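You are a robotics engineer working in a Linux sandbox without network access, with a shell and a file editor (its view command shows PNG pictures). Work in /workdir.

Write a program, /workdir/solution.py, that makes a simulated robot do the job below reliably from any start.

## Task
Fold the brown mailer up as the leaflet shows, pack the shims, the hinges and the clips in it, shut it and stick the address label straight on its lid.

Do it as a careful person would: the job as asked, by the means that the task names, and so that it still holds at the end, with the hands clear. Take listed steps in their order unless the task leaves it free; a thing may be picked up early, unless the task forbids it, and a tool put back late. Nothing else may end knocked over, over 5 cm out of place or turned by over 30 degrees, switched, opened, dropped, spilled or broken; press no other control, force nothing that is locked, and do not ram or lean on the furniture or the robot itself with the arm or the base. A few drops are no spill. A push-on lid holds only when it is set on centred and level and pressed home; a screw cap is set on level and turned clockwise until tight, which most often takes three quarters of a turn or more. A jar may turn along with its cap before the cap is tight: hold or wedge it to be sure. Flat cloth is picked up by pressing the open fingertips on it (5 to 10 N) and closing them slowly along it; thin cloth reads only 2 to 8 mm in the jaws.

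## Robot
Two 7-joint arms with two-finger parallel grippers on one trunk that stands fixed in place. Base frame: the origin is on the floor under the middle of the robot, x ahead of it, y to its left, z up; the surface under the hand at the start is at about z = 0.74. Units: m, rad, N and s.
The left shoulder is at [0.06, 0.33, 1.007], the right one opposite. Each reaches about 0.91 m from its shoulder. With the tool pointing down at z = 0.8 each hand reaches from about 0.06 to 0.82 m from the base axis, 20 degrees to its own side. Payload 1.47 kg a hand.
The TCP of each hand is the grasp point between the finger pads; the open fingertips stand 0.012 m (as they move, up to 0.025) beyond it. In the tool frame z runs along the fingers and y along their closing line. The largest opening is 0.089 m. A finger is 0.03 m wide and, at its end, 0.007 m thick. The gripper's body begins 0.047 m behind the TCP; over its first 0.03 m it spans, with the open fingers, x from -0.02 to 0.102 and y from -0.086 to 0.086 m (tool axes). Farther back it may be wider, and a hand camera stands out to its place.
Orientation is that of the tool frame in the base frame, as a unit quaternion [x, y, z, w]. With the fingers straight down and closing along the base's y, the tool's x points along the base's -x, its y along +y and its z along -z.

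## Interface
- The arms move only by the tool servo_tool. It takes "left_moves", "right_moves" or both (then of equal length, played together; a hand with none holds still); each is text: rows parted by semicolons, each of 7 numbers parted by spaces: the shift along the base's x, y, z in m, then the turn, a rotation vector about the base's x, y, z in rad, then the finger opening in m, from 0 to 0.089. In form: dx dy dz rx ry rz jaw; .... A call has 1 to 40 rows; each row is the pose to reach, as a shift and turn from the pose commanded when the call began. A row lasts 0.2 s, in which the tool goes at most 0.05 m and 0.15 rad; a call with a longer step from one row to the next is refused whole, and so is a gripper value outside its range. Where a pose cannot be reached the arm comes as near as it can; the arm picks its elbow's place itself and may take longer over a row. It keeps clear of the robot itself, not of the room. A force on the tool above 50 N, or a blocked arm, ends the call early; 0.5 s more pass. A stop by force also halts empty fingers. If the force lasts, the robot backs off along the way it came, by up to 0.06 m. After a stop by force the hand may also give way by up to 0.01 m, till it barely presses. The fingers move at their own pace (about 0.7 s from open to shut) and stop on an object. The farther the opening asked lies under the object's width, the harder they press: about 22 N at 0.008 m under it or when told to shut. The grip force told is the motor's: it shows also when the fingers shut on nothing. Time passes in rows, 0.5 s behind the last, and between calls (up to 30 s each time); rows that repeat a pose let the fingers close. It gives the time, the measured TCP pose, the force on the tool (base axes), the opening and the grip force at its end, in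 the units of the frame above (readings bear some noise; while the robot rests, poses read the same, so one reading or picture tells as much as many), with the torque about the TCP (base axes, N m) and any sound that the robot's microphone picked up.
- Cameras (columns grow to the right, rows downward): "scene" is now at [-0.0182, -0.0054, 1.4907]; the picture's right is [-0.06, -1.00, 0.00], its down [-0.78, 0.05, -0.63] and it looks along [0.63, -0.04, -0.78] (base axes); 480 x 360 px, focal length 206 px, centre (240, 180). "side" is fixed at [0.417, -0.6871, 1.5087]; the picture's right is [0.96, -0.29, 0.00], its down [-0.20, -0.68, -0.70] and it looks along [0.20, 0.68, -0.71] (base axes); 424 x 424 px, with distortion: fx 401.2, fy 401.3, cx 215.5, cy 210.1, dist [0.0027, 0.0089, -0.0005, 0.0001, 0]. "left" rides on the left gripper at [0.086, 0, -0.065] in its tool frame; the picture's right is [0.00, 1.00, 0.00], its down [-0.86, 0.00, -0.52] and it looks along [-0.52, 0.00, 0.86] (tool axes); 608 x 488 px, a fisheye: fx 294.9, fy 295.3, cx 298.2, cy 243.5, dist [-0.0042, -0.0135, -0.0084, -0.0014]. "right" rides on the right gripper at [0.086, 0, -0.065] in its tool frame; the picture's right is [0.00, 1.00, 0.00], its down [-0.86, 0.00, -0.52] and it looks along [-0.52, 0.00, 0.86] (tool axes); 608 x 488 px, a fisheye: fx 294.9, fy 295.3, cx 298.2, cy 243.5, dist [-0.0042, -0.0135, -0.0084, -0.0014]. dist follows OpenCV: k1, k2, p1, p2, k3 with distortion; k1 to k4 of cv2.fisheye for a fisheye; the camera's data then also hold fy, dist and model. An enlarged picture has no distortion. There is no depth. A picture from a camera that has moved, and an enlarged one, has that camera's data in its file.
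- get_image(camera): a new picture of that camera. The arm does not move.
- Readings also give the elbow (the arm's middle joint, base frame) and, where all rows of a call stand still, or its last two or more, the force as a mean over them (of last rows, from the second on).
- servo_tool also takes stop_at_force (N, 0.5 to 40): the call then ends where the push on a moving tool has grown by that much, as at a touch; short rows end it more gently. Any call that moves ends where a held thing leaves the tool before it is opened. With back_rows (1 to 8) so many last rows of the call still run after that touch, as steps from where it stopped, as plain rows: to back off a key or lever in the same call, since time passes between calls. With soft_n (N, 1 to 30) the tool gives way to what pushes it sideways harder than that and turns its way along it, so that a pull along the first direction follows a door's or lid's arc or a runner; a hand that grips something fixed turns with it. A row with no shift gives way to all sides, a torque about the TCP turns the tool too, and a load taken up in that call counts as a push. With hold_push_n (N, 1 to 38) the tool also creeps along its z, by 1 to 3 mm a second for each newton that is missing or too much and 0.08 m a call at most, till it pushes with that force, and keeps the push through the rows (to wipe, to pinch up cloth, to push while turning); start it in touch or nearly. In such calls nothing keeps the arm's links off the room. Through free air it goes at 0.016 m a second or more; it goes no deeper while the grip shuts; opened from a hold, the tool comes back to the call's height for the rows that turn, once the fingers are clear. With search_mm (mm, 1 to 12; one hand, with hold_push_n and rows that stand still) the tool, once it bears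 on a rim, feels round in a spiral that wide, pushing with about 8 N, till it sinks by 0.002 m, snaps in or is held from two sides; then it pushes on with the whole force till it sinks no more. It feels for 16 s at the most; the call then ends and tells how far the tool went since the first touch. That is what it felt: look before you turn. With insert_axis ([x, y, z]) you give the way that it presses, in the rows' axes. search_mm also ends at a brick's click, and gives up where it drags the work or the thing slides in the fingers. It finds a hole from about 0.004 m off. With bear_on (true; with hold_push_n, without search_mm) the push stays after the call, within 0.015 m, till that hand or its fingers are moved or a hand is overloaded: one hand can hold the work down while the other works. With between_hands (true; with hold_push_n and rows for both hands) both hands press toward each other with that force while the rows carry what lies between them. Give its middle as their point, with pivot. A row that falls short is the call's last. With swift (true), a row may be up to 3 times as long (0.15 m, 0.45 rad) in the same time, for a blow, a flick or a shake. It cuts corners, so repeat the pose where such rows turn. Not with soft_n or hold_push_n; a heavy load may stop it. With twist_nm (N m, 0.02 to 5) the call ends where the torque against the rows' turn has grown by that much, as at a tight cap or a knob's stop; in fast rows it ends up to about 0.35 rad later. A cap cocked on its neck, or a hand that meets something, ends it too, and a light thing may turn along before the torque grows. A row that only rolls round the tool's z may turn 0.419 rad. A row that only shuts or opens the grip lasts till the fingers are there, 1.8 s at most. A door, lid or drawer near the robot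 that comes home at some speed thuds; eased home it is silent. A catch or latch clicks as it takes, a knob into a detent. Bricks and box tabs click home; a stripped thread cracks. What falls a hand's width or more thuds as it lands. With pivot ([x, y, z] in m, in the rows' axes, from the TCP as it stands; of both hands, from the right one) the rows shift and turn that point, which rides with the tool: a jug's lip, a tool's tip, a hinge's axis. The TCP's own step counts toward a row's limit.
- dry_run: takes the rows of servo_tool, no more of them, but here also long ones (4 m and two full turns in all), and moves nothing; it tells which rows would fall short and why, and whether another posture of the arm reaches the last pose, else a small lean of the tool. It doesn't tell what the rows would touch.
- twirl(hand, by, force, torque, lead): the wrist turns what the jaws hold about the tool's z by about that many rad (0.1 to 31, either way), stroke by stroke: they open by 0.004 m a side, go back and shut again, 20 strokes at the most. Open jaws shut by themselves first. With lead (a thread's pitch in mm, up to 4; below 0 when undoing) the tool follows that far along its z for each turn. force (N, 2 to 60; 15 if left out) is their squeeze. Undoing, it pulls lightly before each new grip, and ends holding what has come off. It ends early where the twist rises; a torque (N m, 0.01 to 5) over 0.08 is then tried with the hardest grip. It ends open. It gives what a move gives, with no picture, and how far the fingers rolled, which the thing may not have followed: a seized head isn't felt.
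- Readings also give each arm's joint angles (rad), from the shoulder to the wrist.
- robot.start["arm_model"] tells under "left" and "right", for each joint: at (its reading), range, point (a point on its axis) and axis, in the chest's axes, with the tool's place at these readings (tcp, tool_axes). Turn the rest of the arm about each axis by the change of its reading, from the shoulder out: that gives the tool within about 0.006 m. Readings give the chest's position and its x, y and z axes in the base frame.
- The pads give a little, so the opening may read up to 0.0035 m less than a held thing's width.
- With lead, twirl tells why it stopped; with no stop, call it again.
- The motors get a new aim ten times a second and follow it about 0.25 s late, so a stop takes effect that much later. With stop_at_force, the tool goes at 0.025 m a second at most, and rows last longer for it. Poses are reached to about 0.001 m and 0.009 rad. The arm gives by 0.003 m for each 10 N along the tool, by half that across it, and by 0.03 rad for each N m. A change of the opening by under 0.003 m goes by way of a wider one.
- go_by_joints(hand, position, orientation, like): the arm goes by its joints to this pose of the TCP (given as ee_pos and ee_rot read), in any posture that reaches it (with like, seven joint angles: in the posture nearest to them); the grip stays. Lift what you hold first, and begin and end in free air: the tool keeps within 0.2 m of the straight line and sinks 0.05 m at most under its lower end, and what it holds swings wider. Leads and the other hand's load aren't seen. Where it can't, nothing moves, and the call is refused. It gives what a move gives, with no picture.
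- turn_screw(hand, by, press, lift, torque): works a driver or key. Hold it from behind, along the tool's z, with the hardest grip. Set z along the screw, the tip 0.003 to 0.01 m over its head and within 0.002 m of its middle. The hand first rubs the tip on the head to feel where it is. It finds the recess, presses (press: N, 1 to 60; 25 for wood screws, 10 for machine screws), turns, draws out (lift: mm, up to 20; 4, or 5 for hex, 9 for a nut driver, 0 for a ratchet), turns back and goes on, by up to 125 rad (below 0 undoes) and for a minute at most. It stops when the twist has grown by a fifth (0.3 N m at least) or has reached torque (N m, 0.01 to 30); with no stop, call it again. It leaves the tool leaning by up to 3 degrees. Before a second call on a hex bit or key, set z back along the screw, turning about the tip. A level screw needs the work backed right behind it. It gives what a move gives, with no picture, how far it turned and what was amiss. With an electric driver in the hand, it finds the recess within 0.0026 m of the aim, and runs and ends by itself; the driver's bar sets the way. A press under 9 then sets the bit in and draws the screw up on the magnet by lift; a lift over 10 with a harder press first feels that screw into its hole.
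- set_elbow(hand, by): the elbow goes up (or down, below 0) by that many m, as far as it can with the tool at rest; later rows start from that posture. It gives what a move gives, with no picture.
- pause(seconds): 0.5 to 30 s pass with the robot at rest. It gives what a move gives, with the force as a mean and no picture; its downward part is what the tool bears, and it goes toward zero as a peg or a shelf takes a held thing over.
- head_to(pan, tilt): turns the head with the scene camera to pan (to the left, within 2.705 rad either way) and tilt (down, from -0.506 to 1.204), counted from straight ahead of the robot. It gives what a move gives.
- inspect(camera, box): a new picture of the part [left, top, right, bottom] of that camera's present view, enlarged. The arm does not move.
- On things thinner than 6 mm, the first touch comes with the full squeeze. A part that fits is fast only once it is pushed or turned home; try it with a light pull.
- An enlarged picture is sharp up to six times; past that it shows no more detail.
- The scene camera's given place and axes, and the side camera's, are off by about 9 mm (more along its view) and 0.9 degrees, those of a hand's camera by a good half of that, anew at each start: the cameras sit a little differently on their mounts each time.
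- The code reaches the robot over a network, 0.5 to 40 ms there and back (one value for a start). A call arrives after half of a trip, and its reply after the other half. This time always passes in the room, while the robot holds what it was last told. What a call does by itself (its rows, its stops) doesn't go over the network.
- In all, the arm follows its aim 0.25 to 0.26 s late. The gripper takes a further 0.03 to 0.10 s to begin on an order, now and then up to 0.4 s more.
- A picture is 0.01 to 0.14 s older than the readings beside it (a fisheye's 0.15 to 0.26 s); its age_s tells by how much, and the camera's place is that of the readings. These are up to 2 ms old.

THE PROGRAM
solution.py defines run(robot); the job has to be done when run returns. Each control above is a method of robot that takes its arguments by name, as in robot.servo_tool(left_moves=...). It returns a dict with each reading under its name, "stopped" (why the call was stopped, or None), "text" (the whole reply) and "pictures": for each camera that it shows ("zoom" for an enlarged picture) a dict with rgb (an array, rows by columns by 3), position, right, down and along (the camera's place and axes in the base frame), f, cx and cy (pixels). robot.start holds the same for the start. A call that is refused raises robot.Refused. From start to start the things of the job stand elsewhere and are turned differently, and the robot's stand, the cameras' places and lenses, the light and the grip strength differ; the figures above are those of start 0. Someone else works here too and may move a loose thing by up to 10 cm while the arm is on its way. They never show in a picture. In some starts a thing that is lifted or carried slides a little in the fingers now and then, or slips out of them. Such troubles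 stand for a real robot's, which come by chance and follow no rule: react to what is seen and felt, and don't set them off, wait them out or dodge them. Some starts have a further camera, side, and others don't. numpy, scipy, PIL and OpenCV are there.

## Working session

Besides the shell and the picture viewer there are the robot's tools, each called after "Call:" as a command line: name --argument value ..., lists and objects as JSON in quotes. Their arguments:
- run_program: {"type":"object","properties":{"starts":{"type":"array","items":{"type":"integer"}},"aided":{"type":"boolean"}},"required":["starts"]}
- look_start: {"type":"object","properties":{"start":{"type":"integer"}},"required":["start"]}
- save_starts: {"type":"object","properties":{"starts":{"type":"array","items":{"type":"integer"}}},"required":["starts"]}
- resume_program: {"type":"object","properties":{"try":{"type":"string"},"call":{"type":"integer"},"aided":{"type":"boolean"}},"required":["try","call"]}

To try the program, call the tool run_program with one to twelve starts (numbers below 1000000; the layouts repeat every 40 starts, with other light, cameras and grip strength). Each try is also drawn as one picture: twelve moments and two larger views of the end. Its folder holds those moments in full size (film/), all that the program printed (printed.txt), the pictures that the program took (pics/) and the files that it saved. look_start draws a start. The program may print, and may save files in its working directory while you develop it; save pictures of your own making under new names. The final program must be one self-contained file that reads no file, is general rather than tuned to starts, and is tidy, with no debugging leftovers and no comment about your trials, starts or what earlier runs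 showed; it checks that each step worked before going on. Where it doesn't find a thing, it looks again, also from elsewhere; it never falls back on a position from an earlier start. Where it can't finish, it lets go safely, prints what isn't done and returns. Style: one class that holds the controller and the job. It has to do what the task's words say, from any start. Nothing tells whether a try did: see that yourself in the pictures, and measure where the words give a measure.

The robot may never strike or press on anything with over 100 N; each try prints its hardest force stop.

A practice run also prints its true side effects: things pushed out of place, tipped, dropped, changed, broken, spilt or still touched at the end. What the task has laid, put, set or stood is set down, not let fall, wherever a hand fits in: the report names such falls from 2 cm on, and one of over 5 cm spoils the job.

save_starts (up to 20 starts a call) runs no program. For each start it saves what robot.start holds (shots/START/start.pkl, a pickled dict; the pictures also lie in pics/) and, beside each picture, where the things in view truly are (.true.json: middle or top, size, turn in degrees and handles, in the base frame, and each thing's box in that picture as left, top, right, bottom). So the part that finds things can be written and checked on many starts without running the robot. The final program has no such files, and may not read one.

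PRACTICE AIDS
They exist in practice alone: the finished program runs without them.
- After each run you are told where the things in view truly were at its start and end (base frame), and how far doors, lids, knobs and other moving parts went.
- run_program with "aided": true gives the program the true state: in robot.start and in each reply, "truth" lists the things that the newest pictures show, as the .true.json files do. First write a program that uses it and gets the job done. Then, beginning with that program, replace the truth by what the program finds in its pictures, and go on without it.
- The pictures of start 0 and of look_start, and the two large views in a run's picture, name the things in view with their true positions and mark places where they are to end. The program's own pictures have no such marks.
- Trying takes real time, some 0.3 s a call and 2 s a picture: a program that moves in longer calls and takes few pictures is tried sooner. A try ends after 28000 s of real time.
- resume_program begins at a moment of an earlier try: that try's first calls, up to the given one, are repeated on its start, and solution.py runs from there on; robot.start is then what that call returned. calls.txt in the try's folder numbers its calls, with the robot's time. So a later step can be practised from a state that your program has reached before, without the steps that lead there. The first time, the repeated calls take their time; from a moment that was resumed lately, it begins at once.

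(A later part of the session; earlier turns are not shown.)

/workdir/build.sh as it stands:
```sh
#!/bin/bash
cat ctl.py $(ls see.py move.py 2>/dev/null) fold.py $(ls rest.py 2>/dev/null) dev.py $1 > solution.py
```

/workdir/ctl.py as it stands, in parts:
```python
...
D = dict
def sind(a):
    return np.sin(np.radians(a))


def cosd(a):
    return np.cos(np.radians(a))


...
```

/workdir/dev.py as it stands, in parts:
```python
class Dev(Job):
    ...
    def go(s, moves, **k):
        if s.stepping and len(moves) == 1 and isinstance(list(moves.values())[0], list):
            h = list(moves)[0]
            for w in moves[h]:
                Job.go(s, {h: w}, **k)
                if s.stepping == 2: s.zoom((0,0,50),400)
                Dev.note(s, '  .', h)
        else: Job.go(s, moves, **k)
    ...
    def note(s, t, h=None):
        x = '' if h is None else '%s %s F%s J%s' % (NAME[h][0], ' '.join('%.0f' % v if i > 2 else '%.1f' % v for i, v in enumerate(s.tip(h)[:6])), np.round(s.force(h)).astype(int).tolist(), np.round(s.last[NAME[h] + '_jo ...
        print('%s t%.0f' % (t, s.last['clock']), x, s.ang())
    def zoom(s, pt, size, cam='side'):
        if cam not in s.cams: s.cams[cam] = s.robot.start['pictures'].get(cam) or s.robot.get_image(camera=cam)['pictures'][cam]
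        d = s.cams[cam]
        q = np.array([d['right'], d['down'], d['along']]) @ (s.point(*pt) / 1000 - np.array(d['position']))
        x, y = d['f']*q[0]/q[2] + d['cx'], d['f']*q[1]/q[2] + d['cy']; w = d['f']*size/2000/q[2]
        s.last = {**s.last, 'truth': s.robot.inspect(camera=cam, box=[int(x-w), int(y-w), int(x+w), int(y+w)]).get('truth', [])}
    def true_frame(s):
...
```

```bash
cd /workdir && cat rest.py dev.py e2.py e1.py card.py
```

```text
    # ------------------------------------------------------------ the lid

    def fold_wing(self, h, gap=12):
        """Plough the wing round with the front finger, then squeeze it almost flat onto the lid."""
        at = lambda u, v, w=52: D(u=u, v=v, w=w, oy=-w / 2)
        arc = lambda t: at(88 + 42 * cosd(t), 64 - 42 * sind(t))
        self.go({h: [D(u=230, v=0, z=150), D(at(200, 84), z=137, a=-90, lu=-72, lv=0, ox=0), at(130, 84)]})
        self.note('behind', h)
        self.go({h: [arc(t) for t in steps(0, 75, 15)] + [at(80, 20), at(51, 22)]}, speed=20)
        self.note('ploughed', h)
        self.go({h: [at(51, 24, 33), at(51, 56 - gap, gap)]}, speed=8, rest=1)
        self.note('squeezed w%.1f' % self.width(h), h)
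        self.go({h: [at(51, 24, 36), at(60, 18, 46), at(84, 18), at(104, 20)]}, speed=12)
        self.go({h: at(200, 10)})
        self.note('wing')

    def hold_side(self, h):
        """Pinch the top of a side wall, in front of the folded wing."""
        self.go({h: [D(u=200, v=-60, z=140, a=-180, lu=0, lv=25, w=34, ox=0, oy=0), D(u=95, v=-43, z=103), D(v=-22, z=58)]})
        self.go({h: D(w=0)}, rest=1)
        self.note('holding w%.1f' % self.width(h), h)

    def crease_tuck(self, h):
        """Pinch the tuck flap and swing the lid back under it: the flap takes a set and the lid stays out of the way."""
        def at(lid, tuck, along=34):
            return D(v=54.5 - 107.5 * sind(lid) - along * sind(lid + tuck), lv=lid + tuck,
                     z=73.7 + 107.5 * cosd(lid) + along * cosd(lid + tuck))
        self.go({h: [D(u=200, z=280, a=-90, lu=0, lv=0, w=60, ox=0, oy=0), D(at(0, 0, 95), u=25), at(0, 0)]})
        self.go({h: D(w=0)}, rest=1)
        self.note('tuck w%.1f' % self.width(h), h)
        self.go({h: [at(-85 * t, 120 * t) for t in np.linspace(0, 1, 13)[1:]]}, speed=20, turn=5)
        self.note('bent', h)
        self.go({h: [at(-85 + 35 * t, 120 - 50 * t) for t in np.linspace(0, 1, 7)[1:]]}, speed=20, turn=5)
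        self.note('eased', h)
        self.go({h: [D(w=40), at(-50, 70, 100)]})
        self.note('tuck rest')

    def shut(self, h):
        """Push the lid forward with one finger, bend the tuck flap in with the other, and press the lid home."""
        def on(lid, tuck, along):
            turn = lid + tuck * (along > 0)
            return np.array([55.5 - 107.5 * sind(lid) - along * sind(turn) + 1.5 * cosd(turn),
                             73.7 + 107.5 * cosd(lid) + along * cosd(turn) + 1.5 * sind(turn)])
        def push(lid, behind, lean):
            v, z = on(lid, 0, -behind)
            return D(v=v, z=z, lv=lean, w=89, oy=44.5)
        def both(lid, tuck, behind, ahead):
            span = on(lid, 0, -behind) - on(lid, tuck, ahead)
            w = np.linalg.norm(span)
            return D(push(lid, behind, np.degrees(np.arctan2(span[1], span[0]))), w=w, oy=w / 2)
        self.go({h: [D(u=200, v=0, z=260, a=-90, lu=0, lv=0, w=80, ox=0, oy=40), D(u=0, v=152), D(z=166)]})
        self.note('behind', h)
        self.go({h: [D(v=70, z=164), push(10, 22, -5)] + [push(t, 22, -t / 2) for t in (20, 30, 40)]}, speed=12)
        self.note('wings in', h)
        self.go({h: [both(42, 40, 22, 48), both(44, 60, 25, 46), both(45, 80, 28, 45), both(46, 100, 32, 42), both(47, 116, 36, 40)]}, speed=8, turn=5)
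        self.note('gable', h)
        self.go({h: [both(t, 116, 36, 40) for t in (52, 57, 62)]}, speed=8, turn=5)
        self.note('tuck in', h)
        self.go({h: [push(63, 36, 20), push(70, 33, 0), push(80, 28, -5), push(89, 25, -8)]}, speed=10)
        self.note('down', h)
        self.go({h: D(dz=-8)}, speed=3)
        self.note('pressed', h)
        self.go({h: D(dz=10)}, speed=3)
        self.go({h: D(dz=80)})
        self.note('shut')

    # ------------------------------------------------------------ the packets

    def pick(self, h, place):
        self.frame((*place[:2], wrap(place[2], -90, 180)))
        self.go({h: [D(z=max(self.tip(h)[2], 70)), D(u=0, v=0, a=-90, lu=0, lv=0, w=80, ox=0, oy=0), D(z=20), D(z=5)]})
        self.go({h: D(w=30)}, rest=1)
        self.note('picked w%.1f' % self.width(h), h)
        self.go({h: D(z=25)})

    def stow(self, h, box, level):
        """Lay the held packet in the box: the first one crosswise, the others along the box on top of it."""
        self.frame(box)
        w = self.width(h)
        self.go({h: [D(u=230, v=-35, a=-90 if level else -180), D(z=115), D(u=0), D(v=0 if level else 3), D(z=16 * level + 22)]})
        self.note('above', h)
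        self.go({h: D(z=16 * level + 8)}, speed=4)
        self.note('set', h)
        self.go({h: [D(w=w + 5), D(z=115), D(v=-35), D(u=230)]})
        self.note('packed', h)



class Dev(Job):
    cams = {}
    def heard(s, why, short):
        snd = [l for l in s.last['text'].split('\n') if l.strip() and not l.startswith(('stopped', 'clock','left_','right_','chest','head pan','left joints','right joints','truth'))]
        if snd or why or short: print('   !', [x[:150] for x in snd], why[:70], [x[:220] for x in short])
    stepping = False
    only = ()
    def go(s, moves, **k):
        if s.stepping and len(moves) == 1 and isinstance(list(moves.values())[0], list):
            h = list(moves)[0]
            for w in moves[h]:
                Job.go(s, {h: w}, **k)
                if s.stepping == 2: s.zoom((0,0,50),400)
                Dev.note(s, '  .', h)
        else: Job.go(s, moves, **k)
    def T(s): return {t['name']: t for t in s.last.get('truth', [])}
    def ang(s):
        out = []
        for n, t in s.T().items():
            if n == 'brown mailer':
                d = s.axes.T @ (1000*np.array(t['centre']) - s.origin)
                out.append('b(%.0f,%.0f y%.0f t%s)' % (*d[:2], wrap(t['yaw'] - s.place[2]), t['tilt']))
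            elif 'mailer' in n and abs(t.get('now', 0)) > 2.5 and not (s.only and abs(t['now'] - 90) < 6 and 'lid' not in n and 'tuck' not in n):
                out.append(''.join(w[:2] if w in ('inner', 'outer', 'top', 'wing', 'lid', 'tuck') else w[0].upper() for w in n.split()[2:] if w != 'wall') + '=%.0f' % t['now'])
        return ' '.join(out)
    def note(s, t, h=None):
        x = '' if h is None else '%s %s F%s J%s' % (NAME[h][0], ' '.join('%.0f' % v if i > 2 else '%.1f' % v for i, v in enumerate(s.tip(h)[:6])), np.round(s.force(h)).astype(int).tolist(), np.round(s.last[NAME[h] + '_joint angles'][4:], 1).tolist())
        print('%s t%.0f' % (t, s.last['clock']), x, s.ang())
    def zoom(s, pt, size, cam='side'):
        if cam not in s.cams: s.cams[cam] = s.robot.start['pictures'].get(cam) or s.robot.get_image(camera=cam)['pictures'][cam]
        d = s.cams[cam]
        q = np.array([d['right'], d['down'], d['along']]) @ (s.point(*pt) / 1000 - np.array(d['position']))
        x, y = d['f']*q[0]/q[2] + d['cx'], d['f']*q[1]/q[2] + d['cy']; w = d['f']*size/2000/q[2]
        s.last = {**s.last, 'truth': s.robot.inspect(camera=cam, box=[int(x-w), int(y-w), int(x+w), int(y+w)]).get('truth', [])}
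    def true_frame(s):
        T = s.T(); m = T['brown mailer']; c = 1000*np.array(m['centre'][:2]); a = m['yaw']
        K = {'inner wall': 212.5, 'wall top': 173.8, 'outer wall': 134.4}; A = [(0, 0)]; B = [c]
        for h in NAME:
            for k, u in K.items():
                t = T.get('brown mailer %s %s' % (NAME[h], k))
                if t and t['centre'][2] < 0.7435: A.append((h*u, 0)); B.append(1000*np.array(t['centre'][:2]))
        A = np.array(A, float); B = np.array(B)
        if len(A) > 3:
            a0, b0 = A - A.mean(0), B - B.mean(0)
            a = np.degrees(np.arctan2((a0[:, 0]*b0[:, 1] - a0[:, 1]*b0[:, 0]).sum(), (a0*b0).sum()))
            c = B.mean(0) - turned(z=a)[:2, :2] @ A.mean(0)
        s.frame((*c, a))
    def true_place(s, n):
        t = s.T()[n]; return np.array([1000*t['centre'][0], 1000*t['centre'][1], t['yaw']])
def run(robot):
    s=Dev(robot); s.true_frame(); s.jaw[L]=0
    s.only='wi','lid','tu'
    s.fold_wing(R)
    s.hold_side(R)
    s.unhand(L); s.true_frame()
    s.fold_wing(L,16)
    s.crease_tuck(L)
    s.go({L:D(u=200,v=0,z=250,lv=0)})
    s.unhand(R,120); s.go({R:D(u=300,v=-30,z=200,a=-90,lv=0)})
    N=s.note; s.note=lambda *a: None
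    for level,n in enumerate(('clips','hinges','shims')):
        s.true_frame(); box=s.place
        s.pick(L,s.true_place(n))
        s.stow(L,box,level)
    s.note=N
    s.go({L:D(u=300,z=200)})
    s.true_frame()
    s.shut(R)
    s.go({R:D(u=250)})
    s.zoom((0,0,60),330,'scene'); s.last=robot.pause(seconds=3); s.note('end')
def run(robot):
    s=Dev(robot); s.true_frame(); start=s.place.copy()
    P={L:np.array([145+8,56.6+15.5,-1.8,0,0,0,0,0,0]),R:np.array([145+8,-56.6-15.5,-1.8,0,0,0,0,0,0])}
    way=lambda h,g,z: D(u=P[h][0]+g,v=P[h][1]+np.sign(P[h][1])*g,z=z,a=0,w=0)
    s.go({h:[way(h,6,50),way(h,6,4)] for h in NAME}); s.go({h:[way(h,6,-1.8),way(h,0,-1.8)] for h in NAME},speed=2.5); s.note('in',L); s.note('in',R)
    goal=np.array([495,30,-90]); rows={L:[],R:[]}
    for t in np.linspace(0,1,9)[1:]:
        s.frame(start+(goal-start)*t)
        for h in NAME: rows[h].append((*s.tool(h,P[h]),0))
    s.play(rows); s.note('moved',L); s.note('moved',R)
    s.go({h:[way(h,3,1),way(h,3,70)] for h in NAME}); s.zoom((0,0,0),600); s.note('free'); s.true_frame()
    s.crease_first(L)
    s.press(R,u=203,v=0,a=90,w=76,lu=-10,depth=15)
    s.go({L:D(u=150,v=60,z=140,a=-120,lu=-30,lv=0,ox=0,oy=0)})
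    s.raise_back(L); s.zoom((0,0,50),500); s.note('back')
    s.fold_ear(L,1); s.raise_front(L); s.zoom((0,0,50),500); s.note('front'); s.fold_ear(L,-1); s.zoom((0,0,50),500); s.note('ears')
    s.let_go(R,100); s.zoom((0,0,50),500); s.true_frame()
    s.press(L,u=203,v=0,a=90,w=76,lu=-10,depth=15)
    s.go({R:D(u=200,v=-40,z=110,a=-90,lu=-20)})
    s.fold_ear(R,-1); s.fold_ear(R,1); s.zoom((0,0,50),500); s.note('ears')


def card():
    """The mailer's panels: name -> (parent, point on the hinge, hinge axis, outline), as they lie flat."""
    def both(half):
        return half + [(-u, v) for u, v in half[::-1]]
    parts = {'base': (None, None, None, both([(98.3, -55.5), (98.3, 55.5)])),
             'front': ('base', (0, -55.5), (-1, 0), both([(94.8, -127.3), (94.8, -55.5)])),
             'back': ('base', (0, 55.5), (1, 0), both([(94.8, 55.5), (94.8, 127.7)])),
             'lid': ('back', (0, 127.7), (1, 0), both([(87, 127.7), (87, 235.2)])),
             'tuck': ('lid', (0, 235.2), (1, 0), both([(82.5, 235.2), (82.5, 279), (79.5, 290), (71.5, 298), (60.5, 300.8)]))}
    ear = [(94.8, 58.2), (141.5, 58.2), (145, 62), (145, 110), (121, 124), (94.8, 125.3)]
    wing = [(87, 130), (97, 131), (107, 134.5), (117, 141), (128, 151), (138, 162), (149.5, 176), (149.5, 206.5), (87, 228.5)]
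    strip = lambda a, b, v: [(a, -v), (b, -v), (b, v), (a, v)]
    for h, side in NAME.items():
        for name, parent, u, outline in (
                (' front ear', 'front', 94.8, [(u, -v) for u, v in ear]), (' back ear', 'back', 94.8, ear), (' wing', 'lid', 87, wing),
                (' outer', 'base', 98.3, strip(98.3, 170.2, 56.6)), (' top', side + ' outer', 170.2, strip(170.2, 177.1, 54)),
                (' inner', side + ' top', 177.1, strip(177.1, 247.8, 53))):
            parts[side + name] = (parent, (h * u, 0), (0, -h), [(h * u, v) for u, v in outline])
    return parts


CARD = card()


def folded(angles):
    """Rotation and shift that take each flat panel (its mid-plane at z = 0) to its place at these crease angles."""
    out = {}
    for name, (parent, at, axis, _) in CARD.items():
        if parent is None:
            out[name] = np.eye(3), np.array([0, 0, 1.5])
            continue
        rot, at = turned(*np.multiply(axis, angles.get(name, 0))), np.array([*at, 0])
        out[name] = out[parent][0] @ rot, out[parent][1] + out[parent][0] @ (at - rot @ at)
    return out
```

```bash
cd /workdir && ls; ls tries | tail -15; cat tries/059_start0/printed.txt; tail -30 tries/059_start0/calls.txt | cut -c1-160; cat coll.py; cat tmp/c2.py
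```

```text
build.sh
card.py
coll.py
ctl.py
dev.py
e1.py
e2.py
fold.py
last.sh
lay.py
lib.py
lib_old.py
mont.py
pics
rest.py
runs
shots
solution.py
start0
steps.py
tmp
vis.py
"""offline clearance check: run Job methods on a kinematic fake robot"""
import os
src=''.join(open(f).read() for f in ('ctl.py','card.py') if os.path.exists(f))
a=src.index('\n\ndef card()'); k=src.index('\n\nclass Trouble')
src=src[:k]+src[a:]+src[k:a]+''.join(open(f).read() for f in ('fold.py','rest.py') if os.path.exists(f))
exec(src)
def box(x,y,z,s=4):
    g=np.stack(np.meshgrid(steps(*x,s),steps(*y,s),steps(*z,s),indexing='ij'),-1); m=np.ones(g.shape[:3],bool); m[1:-1,1:-1,1:-1]=False
    return g[m]
def seg(a,b,hx,ht):
    a,b=np.array(a,float),np.array(b,float); d=b-a; n=np.linalg.norm(d); d/=n; p=box((-hx,hx),(-ht,ht),(0,n))
    return np.c_[p[:,0],a[0]+p[:,2]*d[0]-p[:,1]*d[1],a[1]+p[:,2]*d[1]+p[:,1]*d[0]]
def grip(w):
    t=tip_length(w); y=w/2; G={}
    for s,n in ((1,'+'),(-1,'-')):
        f=np.vstack([box((-15,15),(y,y+7),(t-45,t),2.5),box((-15,15),(y+7,y+13),(t-45,t-17),3)])
        l=np.vstack([seg((y+14,t-45),(y+34,t-64),8,8),seg((y+35,t-66),(38,-80),6,7),seg((y+12,t-45),(20,-50),12,5)])
        G['finger'+n]=f*[1,s,1]; G['link'+n]=l*[1,s,1]
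    G['body']=np.vstack([box((-24,24),(-50,50),(-80,-47)),box((-33,33),(-50,50),(-140,-80))])
    G['bbox']=box((-56,-26),(-17,17),(-114,-77))
    c=box((-13,13),(-15,15),(-26,0),3)@turned(y=-31).T+[86,0,-65]
    G['camera']=c
    G['stalk']=np.array([[x,yy,-85-(86-x)*0.75+dz] for x in range(30,95,4) for yy in (-5,5) for dz in (-3,3)],float)
    G['wrist']=np.array([[48*cosd(a),48*sind(a),-z] for a in range(0,360,8) for z in range(140,260,8)])
    return G
def dist(P,poly):
    poly=np.array(poly,float); e=np.roll(poly,-1,0)-poly; q=P[:,None,:2]-poly
    t=np.clip((q*e).sum(-1)/(e*e).sum(-1),0,1); d=np.linalg.norm(q-t[...,None]*e,axis=-1).min(1)
    inside=((poly[:,1]>P[:,None,1])!=(poly[:,1]+e[:,1]>P[:,None,1]))&(P[:,None,0]<poly[:,0]+e[:,0]*(P[:,None,1]-poly[:,1])/(e[:,1]+1e-12))
    d[inside.sum(1)%2==1]=0
    return np.hypot(d,np.maximum(abs(P[:,2])-1.5,0))
class Fake(Job):
    states=[{}]; margin=6; skip=(); extra={}
    def __init__(s,**tips):
        s.frame((495,30,-90)); s.offset={h:(0,0) for h in NAME}; s.pressing={}; s.jaw={}; s.cmd={}
        for h in NAME: s.set(h,u=300,z=300)
    def set(s,h,**k):
        p=np.array([k.get(x,0) for x in KEYS],float); s.cmd[h]=s.tool(h,p); s.jaw[h]=p[6]; s.offset[h]=tuple(p[7:])
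    def pose(s,h): return s.cmd[h]
    def width(s,h): return s.jaw[h]
    def force(s,h): return np.zeros(3)
    def note(s,*a): pass
    def peel(s,h,edge,out,a,w,length,bias):
        s.set(h,u=edge[0],v=-29,z=11,a=a,lv=-9,w=w,ox=15,oy=-w/2-3.3); return np.array([0,-9.])
    def cloud(s,h,p,r,w): return {k:(g@r.T+p-s.origin)@s.axes for k,g in grip(w).items()}
    def play(s,rows,**o):
        from scipy.spatial import cKDTree
        hits={}
        for i in range(len(list(rows.values())[0])):
            for h,r in rows.items():
                p0,r0=s.cmd[h]; p1,r1,w=r[i]; w0=s.jaw[h]
                for t in (1/3,2/3,1):
                    G=s.cloud(h,p0+(p1-p0)*t,turned(*np.degrees(between(r0,r1))*t)@r0,w0+(w-w0)*t); s.cmd[h]=(p1,r1); s.jaw[h]=w
                    O=cKDTree(np.vstack(list(s.cloud(-h,*s.cmd[-h],s.jaw[-h]).values())))
                    for k,g in G.items():
                        found={'table':g[:,2].min()+(6.5 if 'finger' in k else 0),'hand':O.query(g[::3],distance_upper_bound=40)[0].min()-15}
                        for j,st in enumerate(s.states):
                            for n,(rot,sh) in folded(st).items():
                                if any(x in n for x in s.skip) and 'finger' in k or any('!'+x in s.skip for x in (n,)): continue
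                                P=(g-sh)@rot; P=P[abs(P[:,2])<s.margin+2]
                                if len(P): found[n+'#%d'%j]=dist(P,CARD[n][3]).min()+(3.5 if 'finger' in k else 0)
                        for n,d in found.items():
                            if d<s.margin: hits.setdefault((NAME[h][0],k,n),[]).append((d,np.round(s.tip(h)[:6]).astype(int).tolist()))
        m={}
        for (a,k,n),v in hits.items(): m.setdefault((a,k,n.split('#')[0]),[]).append((n.split('#')[-1],v))
        for key,x in m.items(): print('  ',*key,' '.join('#%s:%.0f'%(j,min(v)[0]) for j,v in x),x[0][1][0][1],'..',x[0][1][-1][1][:3])
    def step(s,name,*a,states=None,skip=()):
        if states is not None: s.states=states
        s.skip=skip; print(name); getattr(s,name)(*a)
def st(B=0,F=0,lid=0,tuck=0,wings=0,LB=0,LF=0,RB=0,RF=0,Ls=(0,0,0),Rs=(0,0,0)):
    d={'back':B,'front':F,'lid':lid,'tuck':tuck,'left wing':wings,'right wing':wings,'left back ear':LB,'left front ear':LF,'right back ear':RB,'right front ear':RF}
    for n,x in (('left',Ls),('right',Rs)): d.update({n+' outer':x[0],n+' top':x[1],n+' inner':x[2]})
    return d
exec(open('coll.py').read())
s=Fake(); s.set(L,u=95,z=6,a=-180,lv=7,w=9); s.set(R,u=95,z=100,a=-180,lv=7,w=26)
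E=dict(LB=90,LF=90,RB=90,RF=90,B=91,F=89,Rs=(90,90,90),Ls=(90,90,90))
s.step('fold_wing',R,states=[st(**E)],skip=['!right wing'])
s.step('hold_side',R,states=[st(**E,wings=w) for w in (75,90)],skip=['outer','inner','top','ear'])
s.step('unhand',L,states=[st(**E)],skip=['outer','inner','top','ear'])
s.step('fold_wing',L,states=[st(**E)],skip=['!left wing'])
s.step('crease_tuck',L,states=[st(**E,wings=85)],skip=['!tuck','!lid'])ls: cannot access 'tries': No such file or directory
cat: tries/059_start0/printed.txt: No such file or directory
tail: cannot open 'tries/059_start0/calls.txt' for reading: No such file or directory
```

```bash
cd /workdir && ls runs | tail -15; cat runs/059_start0/printed.txt; tail -32 runs/059_start0/calls.txt | cut -c1-140; ls runs/059_start0 runs/059_start0/film; cat last.sh mont.py
```

```text
050_start0
051_start0
052_start0
053_start0
054_start0
055_start0
056_start0
057_start0
058_start10
058_start14
058_start2
058_start34
058_start45
058_start5
059_start0
behind t234 r 129.6 85.2 136.6 -90 -72 -0 F[0, -1, 0] J[0.1, 0.7, -1.7] b(1,-1 y0 t0) Lin=98 Lto=82
ploughed t237 r 50.5 20.6 136.5 -90 -72 -0 F[1, -1, 1] J[0.2, 0.4, -1.7] b(1,0 y0 t0) Lin=98 Rliwi=142 Lto=82
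squeezed w12.5 t238 r 49.9 42.7 136.3 -90 -72 -0 F[-1, 1, -1] J[0.2, 0.4, -1.7] b(1,-1 y0 t0) Lin=98 Rliwi=167 Lto=82
wing t241  b(1,-1 y0 t0) Lin=98 Lto=82 Rliwi=87
holding w9.5 t248 r 95.5 -20.6 56.6 -180 1 25 F[2, 0, 1] J[-0.7, 0.2, -1.8] b(1,0 y0 t0) Lin=98 Lto=82 Rliwi=87
behind t254 l 130.1 84.0 136.4 -90 -72 -0 F[0, 0, 0] J[0.9, 1.2, -2.3] b(-1,-0 y0 t0) Rliwi=86 Lto=82
ploughed t256 l 51.3 21.1 136.8 -90 -72 -0 F[1, 0, 0] J[1.1, 1.0, -2.4] b(0,0 y-1 t1) Lliwi=141 Rliwi=86 Lto=82
squeezed w15.9 t258 l 50.9 40.4 136.6 -90 -72 -0 F[0, 0, 0] J[1.1, 1.0, -2.4] b(-1,-0 y0 t0) Lliwi=162 Rliwi=86 Lto=82
wing t260  b(-1,-0 y0 t0) Rliwi=86 Lliwi=83 Lto=82
tuck w3.3 t265 l 24.9 54.1 214.6 -90 -0 0 F[0, 0, 1] J[-0.5, 1.3, -0.8] b(-1,-0 y0 t0) Rliwi=86 Lliwi=83
bent t268 l 26.1 146.4 114.8 -90 0 36 F[0, 4, 3] J[-1.4, 0.7, -0.1] b(-1,-3 y0 t0) tuF=118 li=-76 Lliwi=83 Rliwi=86
eased t270 l 25.3 127.1 176.9 -90 0 20 F[1, 3, 2] J[-1.0, 1.0, -0.5] b(-1,-2 y0 t0) tuF=68 li=-43 Lliwi=83 Rliwi=86
tuck rest t271  b(-1,-0 y0 t0) tuF=59 Rliwi=86 Lliwi=83 li=-38
behind t333 r -0.0 152.4 167.0 -90 0 -0 F[0, 0, 0] J[0.4, 1.3, -1.2] b(0,0 y0 t0) tuF=59 li=-38 Rliwi=86 Lliwi=83 Lto=82 Lin=97
wings in t336 r -0.9 0.8 143.9 -90 -0 -19 F[0, -3, 7] J[0.4, 1.5, -1.1] b(0,0 y0 t0) tuF=74 li=32 Lliwi=88 Rliwi=88
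gable t339 r -0.1 2.9 124.6 -90 0 19 F[0, -2, 3] J[-0.1, 0.6, -0.7] b(1,25 y0 t0) tuF=81 li=53 Lliwi=88 Rliwi=88
tuck in t341 r -0.7 -7.8 109.2 -90 0 34 F[-1, -2, 2] J[-0.4, 0.3, -0.2] b(0,31 y0 t0) tuF=74 li=65 Lliwi=89 Rliwi=89
down t343 r -1.0 -27.1 77.4 -90 0 -8 F[-1, -2, 2] J[0.3, 1.0, -1.0] b(1,43 y-1 t0) tuF=65 li=80 Lliwi=89 Rliwi=89
pressed t344 r -0.3 -27.0 69.2 -90 0 -8 F[0, -1, 2] J[0.4, 1.0, -1.0] b(1,43 y-1 t0) tuF=64 li=82 Lliwi=89 Rliwi=89
shut t347  b(1,43 y-1 t0) tuF=60 li=46 Lliwi=88 Rliwi=88
end t352  b(1,43 y-1 t0) Rliwi=88 tuF=60 Lliwi=88 li=46
162 283.2 s servo_tool
163 283.9 s servo_tool
164 288.4 s servo_tool
165 292.2 s servo_tool
166 293.5 s servo_tool
167 296.2 s servo_tool
168 301.3 s servo_tool
169 303.0 s servo_tool
170 303.9 s servo_tool
171 304.8 s servo_tool
172 310.1 s servo_tool
173 311.4 s servo_tool
174 314.2 s servo_tool
175 318.1 s servo_tool
176 319.0 s servo_tool
177 319.7 s servo_tool
178 324.8 s servo_tool
179 326.1 s servo_tool
180 328.7 s servo_tool
181 329.8 s servo_tool
182 332.9 s servo_tool
183 336.4 s servo_tool
184 339.1 s servo_tool
185 340.8 s servo_tool
186 343.4 s servo_tool
187 344.5 s servo_tool
188 345.8 s servo_tool
189 346.7 s servo_tool
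190 348.4 s servo_tool
191 348.4 s get_image
192 348.5 s inspect
193 352.0 s pause
runs/059_start0:
calls.txt
film
film.png
pics
printed.txt
solution.py

runs/059_start0/film:
00_219s.png
01_234s.png
02_248s.png
03_248s.png
04_264s.png
05_282s.png
06_301s.png
07_318s.png
08_336s.png
09_336s.png
10_348s.png
11_352s.png
#!/bin/bash
# last.sh [cols] [width] [glob]: print + montage of the newest run
d=$(ls -d runs/* | sort | tail -1); echo $d
cat $d/printed.txt | cut -c1-400
rm -f tmp/m.png
ls $d/pics/${3:-*zoom.png} >/dev/null 2>&1 && python3 mont.py tmp/m.png ${1:-4} ${2:-400} $d/pics/${3:-*zoom.png}
import sys
from PIL import Image, ImageDraw
def mont(files,out,cols=3,w=None):
    ims=[Image.open(f).convert('RGB') for f in files]
    if w: ims=[i.resize((w,int(i.height*w/i.width)),Image.LANCZOS) for i in ims]
    W=max(i.width for i in ims);H=max(i.height for i in ims)
    cols=min(cols,len(ims))
    M=Image.new('RGB',(W*cols,H*((len(ims)+cols-1)//cols)))
    for k,i in enumerate(ims):
        M.paste(i,((k%cols)*W,(k//cols)*H))
        ImageDraw.Draw(M).text(((k%cols)*W+3,(k//cols)*H+3),files[k].split('/')[-1],fill=(255,255,0))
    M.save(out)
if __name__=='__main__':
    mont(sys.argv[4:],sys.argv[1],int(sys.argv[2]),int(sys.argv[3]) or None)
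```

```bash
cd /workdir && python3 mont.py tmp/m.png 2 640 runs/059_start0/film/07_318s.png runs/059_start0/film/08_336s.png runs/059_start0/film/10_348s.png runs/059_start0/pics/*zoom.png; ls runs/059_start0/pics
```

```text
235_scene.json
235_scene.png
236_zoom.json
236_zoom.png
```

View /workdir/tmp/m.png

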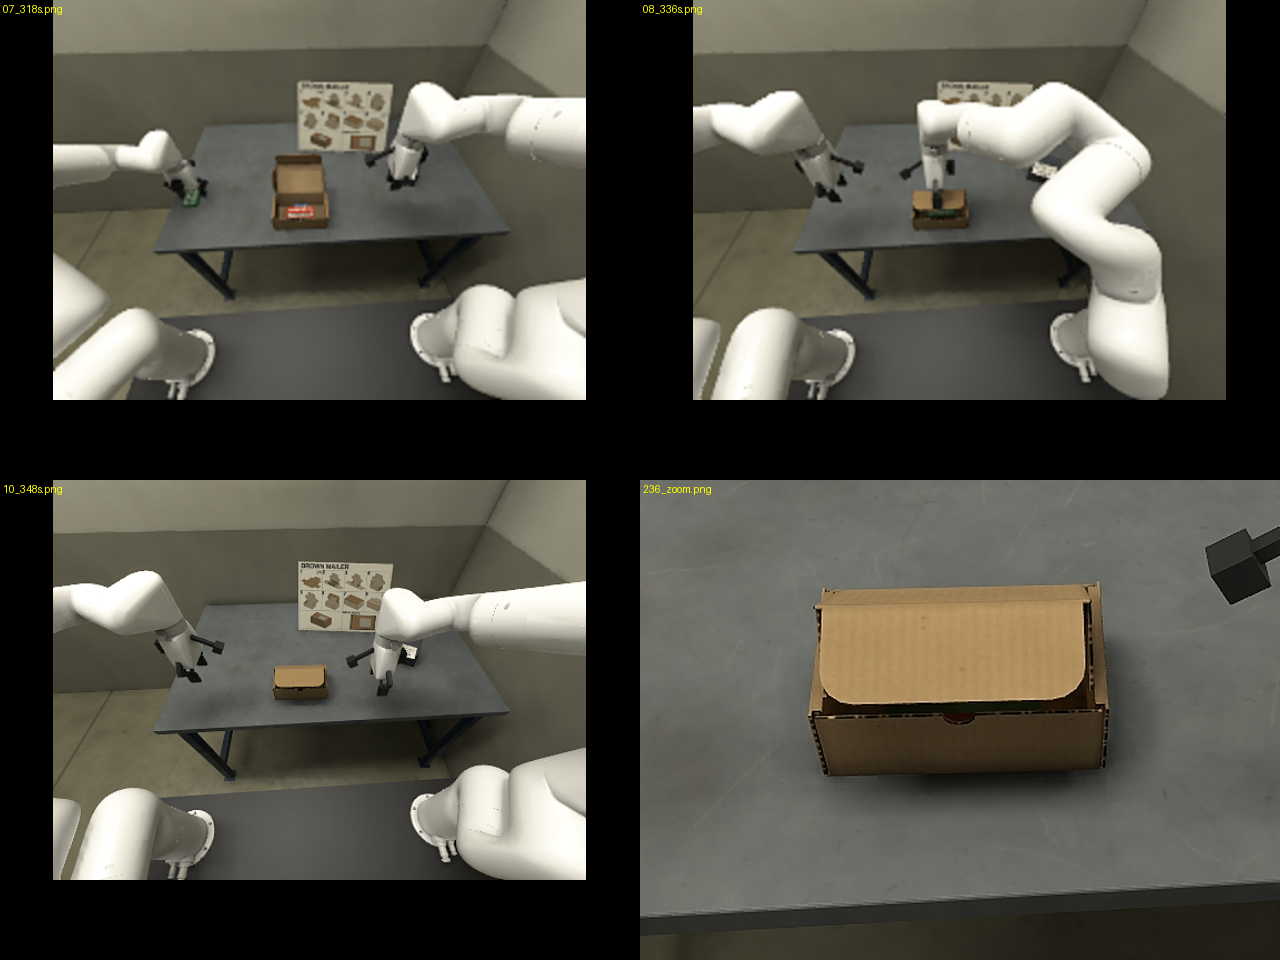

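```bash
cd /workdir && cat > e2.py <<'EOF'
def run(robot):
    s=Dev(robot); s.true_frame(); s.jaw[R]=80; s.offset[R]=(0,40)
    s.only='wi','lid','tu'
    h=R
    s.go({L:[D(u=330,v=0,z=150,a=-90,lu=0,w=80,ox=0,oy=0),D(a=0),D(a=90),D(u=300,z=90,lu=-55)]})
    def on(lid, tuck, along):
        turn = lid + tuck * (along > 0)
        return np.array([55.5 - 107.5 * sind(lid) - along * sind(turn) + 1.5 * cosd(turn),
                         73.7 + 107.5 * cosd(lid) + along * cosd(turn) + 1.5 * sind(turn)])
    def push(lid, behind, lean):
        v, z = on(lid, 0, -behind)
        return D(v=v, z=z, lv=lean, w=89, oy=44.5)
    def both(lid, tuck, behind, ahead):
        span = on(lid, 0, -behind) - on(lid, tuck, ahead)
        w = np.linalg.norm(span)
        return D(push(lid, behind, np.degrees(np.arctan2(span[1], span[0]))), w=w, oy=w / 2)
    for way in [{}, D(v=70, z=164), push(10, 22, -5)] + [push(t, 22, -t / 2) for t in (20, 30, 40)]+[both(42, 40, 22, 48), both(44, 60, 25, 46), both(45, 80, 28, 45)]:
        s.go({h:way},speed=12); s.cams={}; s.zoom((0,0,130),330,'left'); s.note('.',h)
EOF
./build.sh e2.py
```

```text
(no output)
```

Call:
resume_program --try "059_start0" --call 182 --aided true

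```text
start 0: the program ran to its end; ended at 353 s after 29 calls; force stops 0; side effects: parcel flap is still touched; picture: runs/060_start0/film.png
truly, at the start (base frame, m): brown mailer middle [0.518, -0.03, 0.741], turned -86.0 degrees; shims middle [0.638, 0.327, 0.748], turned 102.0 degrees; brown mailer inside top [0.522, -0.029, 0.743], turned -86.0 degrees; hinges middle [0.754, 0.154, 0.748], turned -61.0 degrees; clips middle [0.505, 0.257, 0.748], turned -161.0 degrees; address label middle [0.646, -0.402, 0.815], turned -117.0 degrees; brown mailer left inner wall middle [0.501, 0.182, 0.741], turned to 0.0 degrees (shut 90.0, open 0.0); brown mailer left wall top middle [0.504, 0.144, 0.741], turned to 0.0 degrees (shut 90.0, open 0.0); brown mailer left outer wall middle [0.507, 0.104, 0.741], turned to -0.0 degrees (shut 90.0, open 0.0); brown mailer left front ear middle [0.419, 0.083, 0.741], turned to -0.0 degrees (shut 90.0, open 0.0); brown mailer right front ear middle [0.437, -0.156, 0.741], turned to -0.0 degrees (shut 90.0, open 0.0); brown mailer left back ear middle [0.598, 0.096, 0.741], turned to 0.0 degrees (shut 90.0, open 0.0); brown mailer right outer wall middle [0.528, -0.164, 0.741], turned to -0.0 degrees (shut 90.0, open 0.0); brown mailer right wall top middle [0.531, -0.203, 0.741], turned to 0.0 degrees (shut 90.0, open 0.0); brown mailer front wall middle [0.427, -0.037, 0.741], turned to 0.0 degrees (shut 90.0, open 0.0); brown mailer right inner wall middle [0.534, -0.242, 0.741], turned to 0.0 degrees (shut 90.0, open 0.0)
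truly, at the end (base frame, m): brown mailer middle [0.492, 0.03, 0.741], turned -91.0 degrees; shims middle [0.491, 0.03, 0.783], turned 89.0 degrees; hinges middle [0.492, 0.031, 0.767], turned -91.0 degrees; address label middle [0.646, -0.402, 0.815], turned -117.0 degrees; brown mailer tuck flap middle [0.449, 0.031, 0.874], turned to 86.0 degrees (shut 90.0, open 0.0); brown mailer lid middle [0.51, 0.029, 0.854], turned to 40.4 degrees (shut 90.0, open 0.0); brown mailer left lid wing middle [0.493, 0.118, 0.836], turned to 88.3 degrees (shut 90.0, open 0.0); brown mailer right lid wing middle [0.489, -0.058, 0.836], turned to 88.3 degrees (shut 90.0, open 0.0); brown mailer front wall middle [0.435, 0.031, 0.777], turned to 88.3 degrees (shut 90.0, open 0.0); brown mailer left wall top middle [0.494, 0.125, 0.814], turned to 86.0 degrees (shut 90.0, open 0.0); brown mailer right wall top middle [0.49, -0.065, 0.813], turned to 91.8 degrees (shut 90.0, open 0.0); brown mailer back wall middle [0.547, 0.029, 0.778], turned to 91.0 degrees (shut 90.0, open 0.0); brown mailer left inner wall middle [0.494, 0.121, 0.779], turned to 93.4 degrees (shut 90.0, open 0.0); brown mailer left front ear middle [0.462, 0.126, 0.777], turned to 89.5 degrees (shut 90.0, open 0.0); brown mailer left outer wall middle [0.494, 0.128, 0.778], turned to 89.6 degrees (shut 90.0, open 0.0); brown mailer right outer wall middle [0.49, -0.069, 0.778], turned to 89.6 degrees (shut 90.0, open 0.0)
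truly, parts that move: brown mailer left inner wall turns from 90 (shut) to 0 (open) degrees: 0 at the start, 0 to 98.4 on the way, 93.4 at the end; brown mailer left wall top turns from 90 (shut) to 0 (open) degrees: 0 at the start, 0 to 86 on the way, 86 at the end; brown mailer left outer wall turns from 90 (shut) to 0 (open) degrees: -0 at the start, -0 to 90.1 on the way, 89.6 at the end; brown mailer left front ear turns from 90 (shut) to 0 (open) degrees: -0 at the start, -0 to 89.7 on the way, 89.5 at the end; brown mailer right front ear turns from 90 (shut) to 0 (open) degrees: -0 at the start, -0 to 90 on the way, 89.5 at the end; brown mailer left back ear turns from 90 (shut) to 0 (open) degrees: 0 at the start, 0 to 89.5 on the way, 89.5 at the end; brown mailer right outer wall turns from 90 (shut) to 0 (open) degrees: -0 at the start, -0 to 90.3 on the way, 89.6 at the end; brown mailer right wall top turns from 90 (shut) to 0 (open) degrees: 0 at the start, 0 to 93.4 on the way, 91.8 at the end
. t344 r 0.2 152.1 167.5 -90 0 0 F[0, 0, 0] J[0.4, 1.3, -1.2] b(0,0 y0 t0) tuF=59 li=-38 Rliwi=86 Lliwi=83 Lto=82 Lin=97
. t346 r -0.2 75.7 176.2 -90 -0 2 F[1, 3, 11] J[0.3, 1.1, -1.1] b(0,0 y0 t0) tuF=108 li=-21 Rliwi=86 Lliwi=83 Lto=82 Lin=97
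. t347 r -0.4 44.2 164.2 -90 -0 -4 F[1, -2, 10] J[0.3, 1.2, -1.1] b(0,0 y0 t0) tuF=94 li=9 Lliwi=83 Rliwi=86 Lto=82 Lin=97
. t348 r -0.6 28.7 159.3 -90 -0 -9 F[1, -3, 8] J[0.4, 1.3, -1.1] b(0,0 y0 t0) tuF=86 li=17 Lliwi=83 Rliwi=86 Lto=82 Lin=97
. t349 r -0.9 13.9 152.0 -90 -0 -14 F[1, -3, 7] J[0.4, 1.4, -1.1] b(0,0 y0 t0) tuF=78 li=25 Lliwi=86 Rliwi=86
. t349 r -1.1 1.4 143.6 -90 0 -19 F[2, -4, 7] J[0.4, 1.5, -1.1] b(0,0 y0 t0) tuF=75 li=32 Lliwi=88 Rliwi=88
. t350 r -0.7 -0.4 141.0 -90 -0 -20 F[0, -1, 4] J[0.5, 1.5, -1.1] b(0,0 y0 t0) tuF=66 li=32 Lliwi=88 Rliwi=88
. t352 r -0.5 -1.5 135.9 -90 -0 -6 F[0, -1, 3] J[0.3, 1.2, -1.1] b(0,0 y0 t0) tuF=73 li=37 Lliwi=88 Rliwi=88
. t353 r -0.8 -0.9 132.6 -90 -0 6 F[-1, -2, 4] J[0.2, 0.9, -0.9] b(0,0 y0 t0) tuF=86 li=40 Lliwi=88 Rliwi=88
```

```bash
cd /workdir && ./last.sh 3 500 >/dev/null
```

```text
(no output)
```

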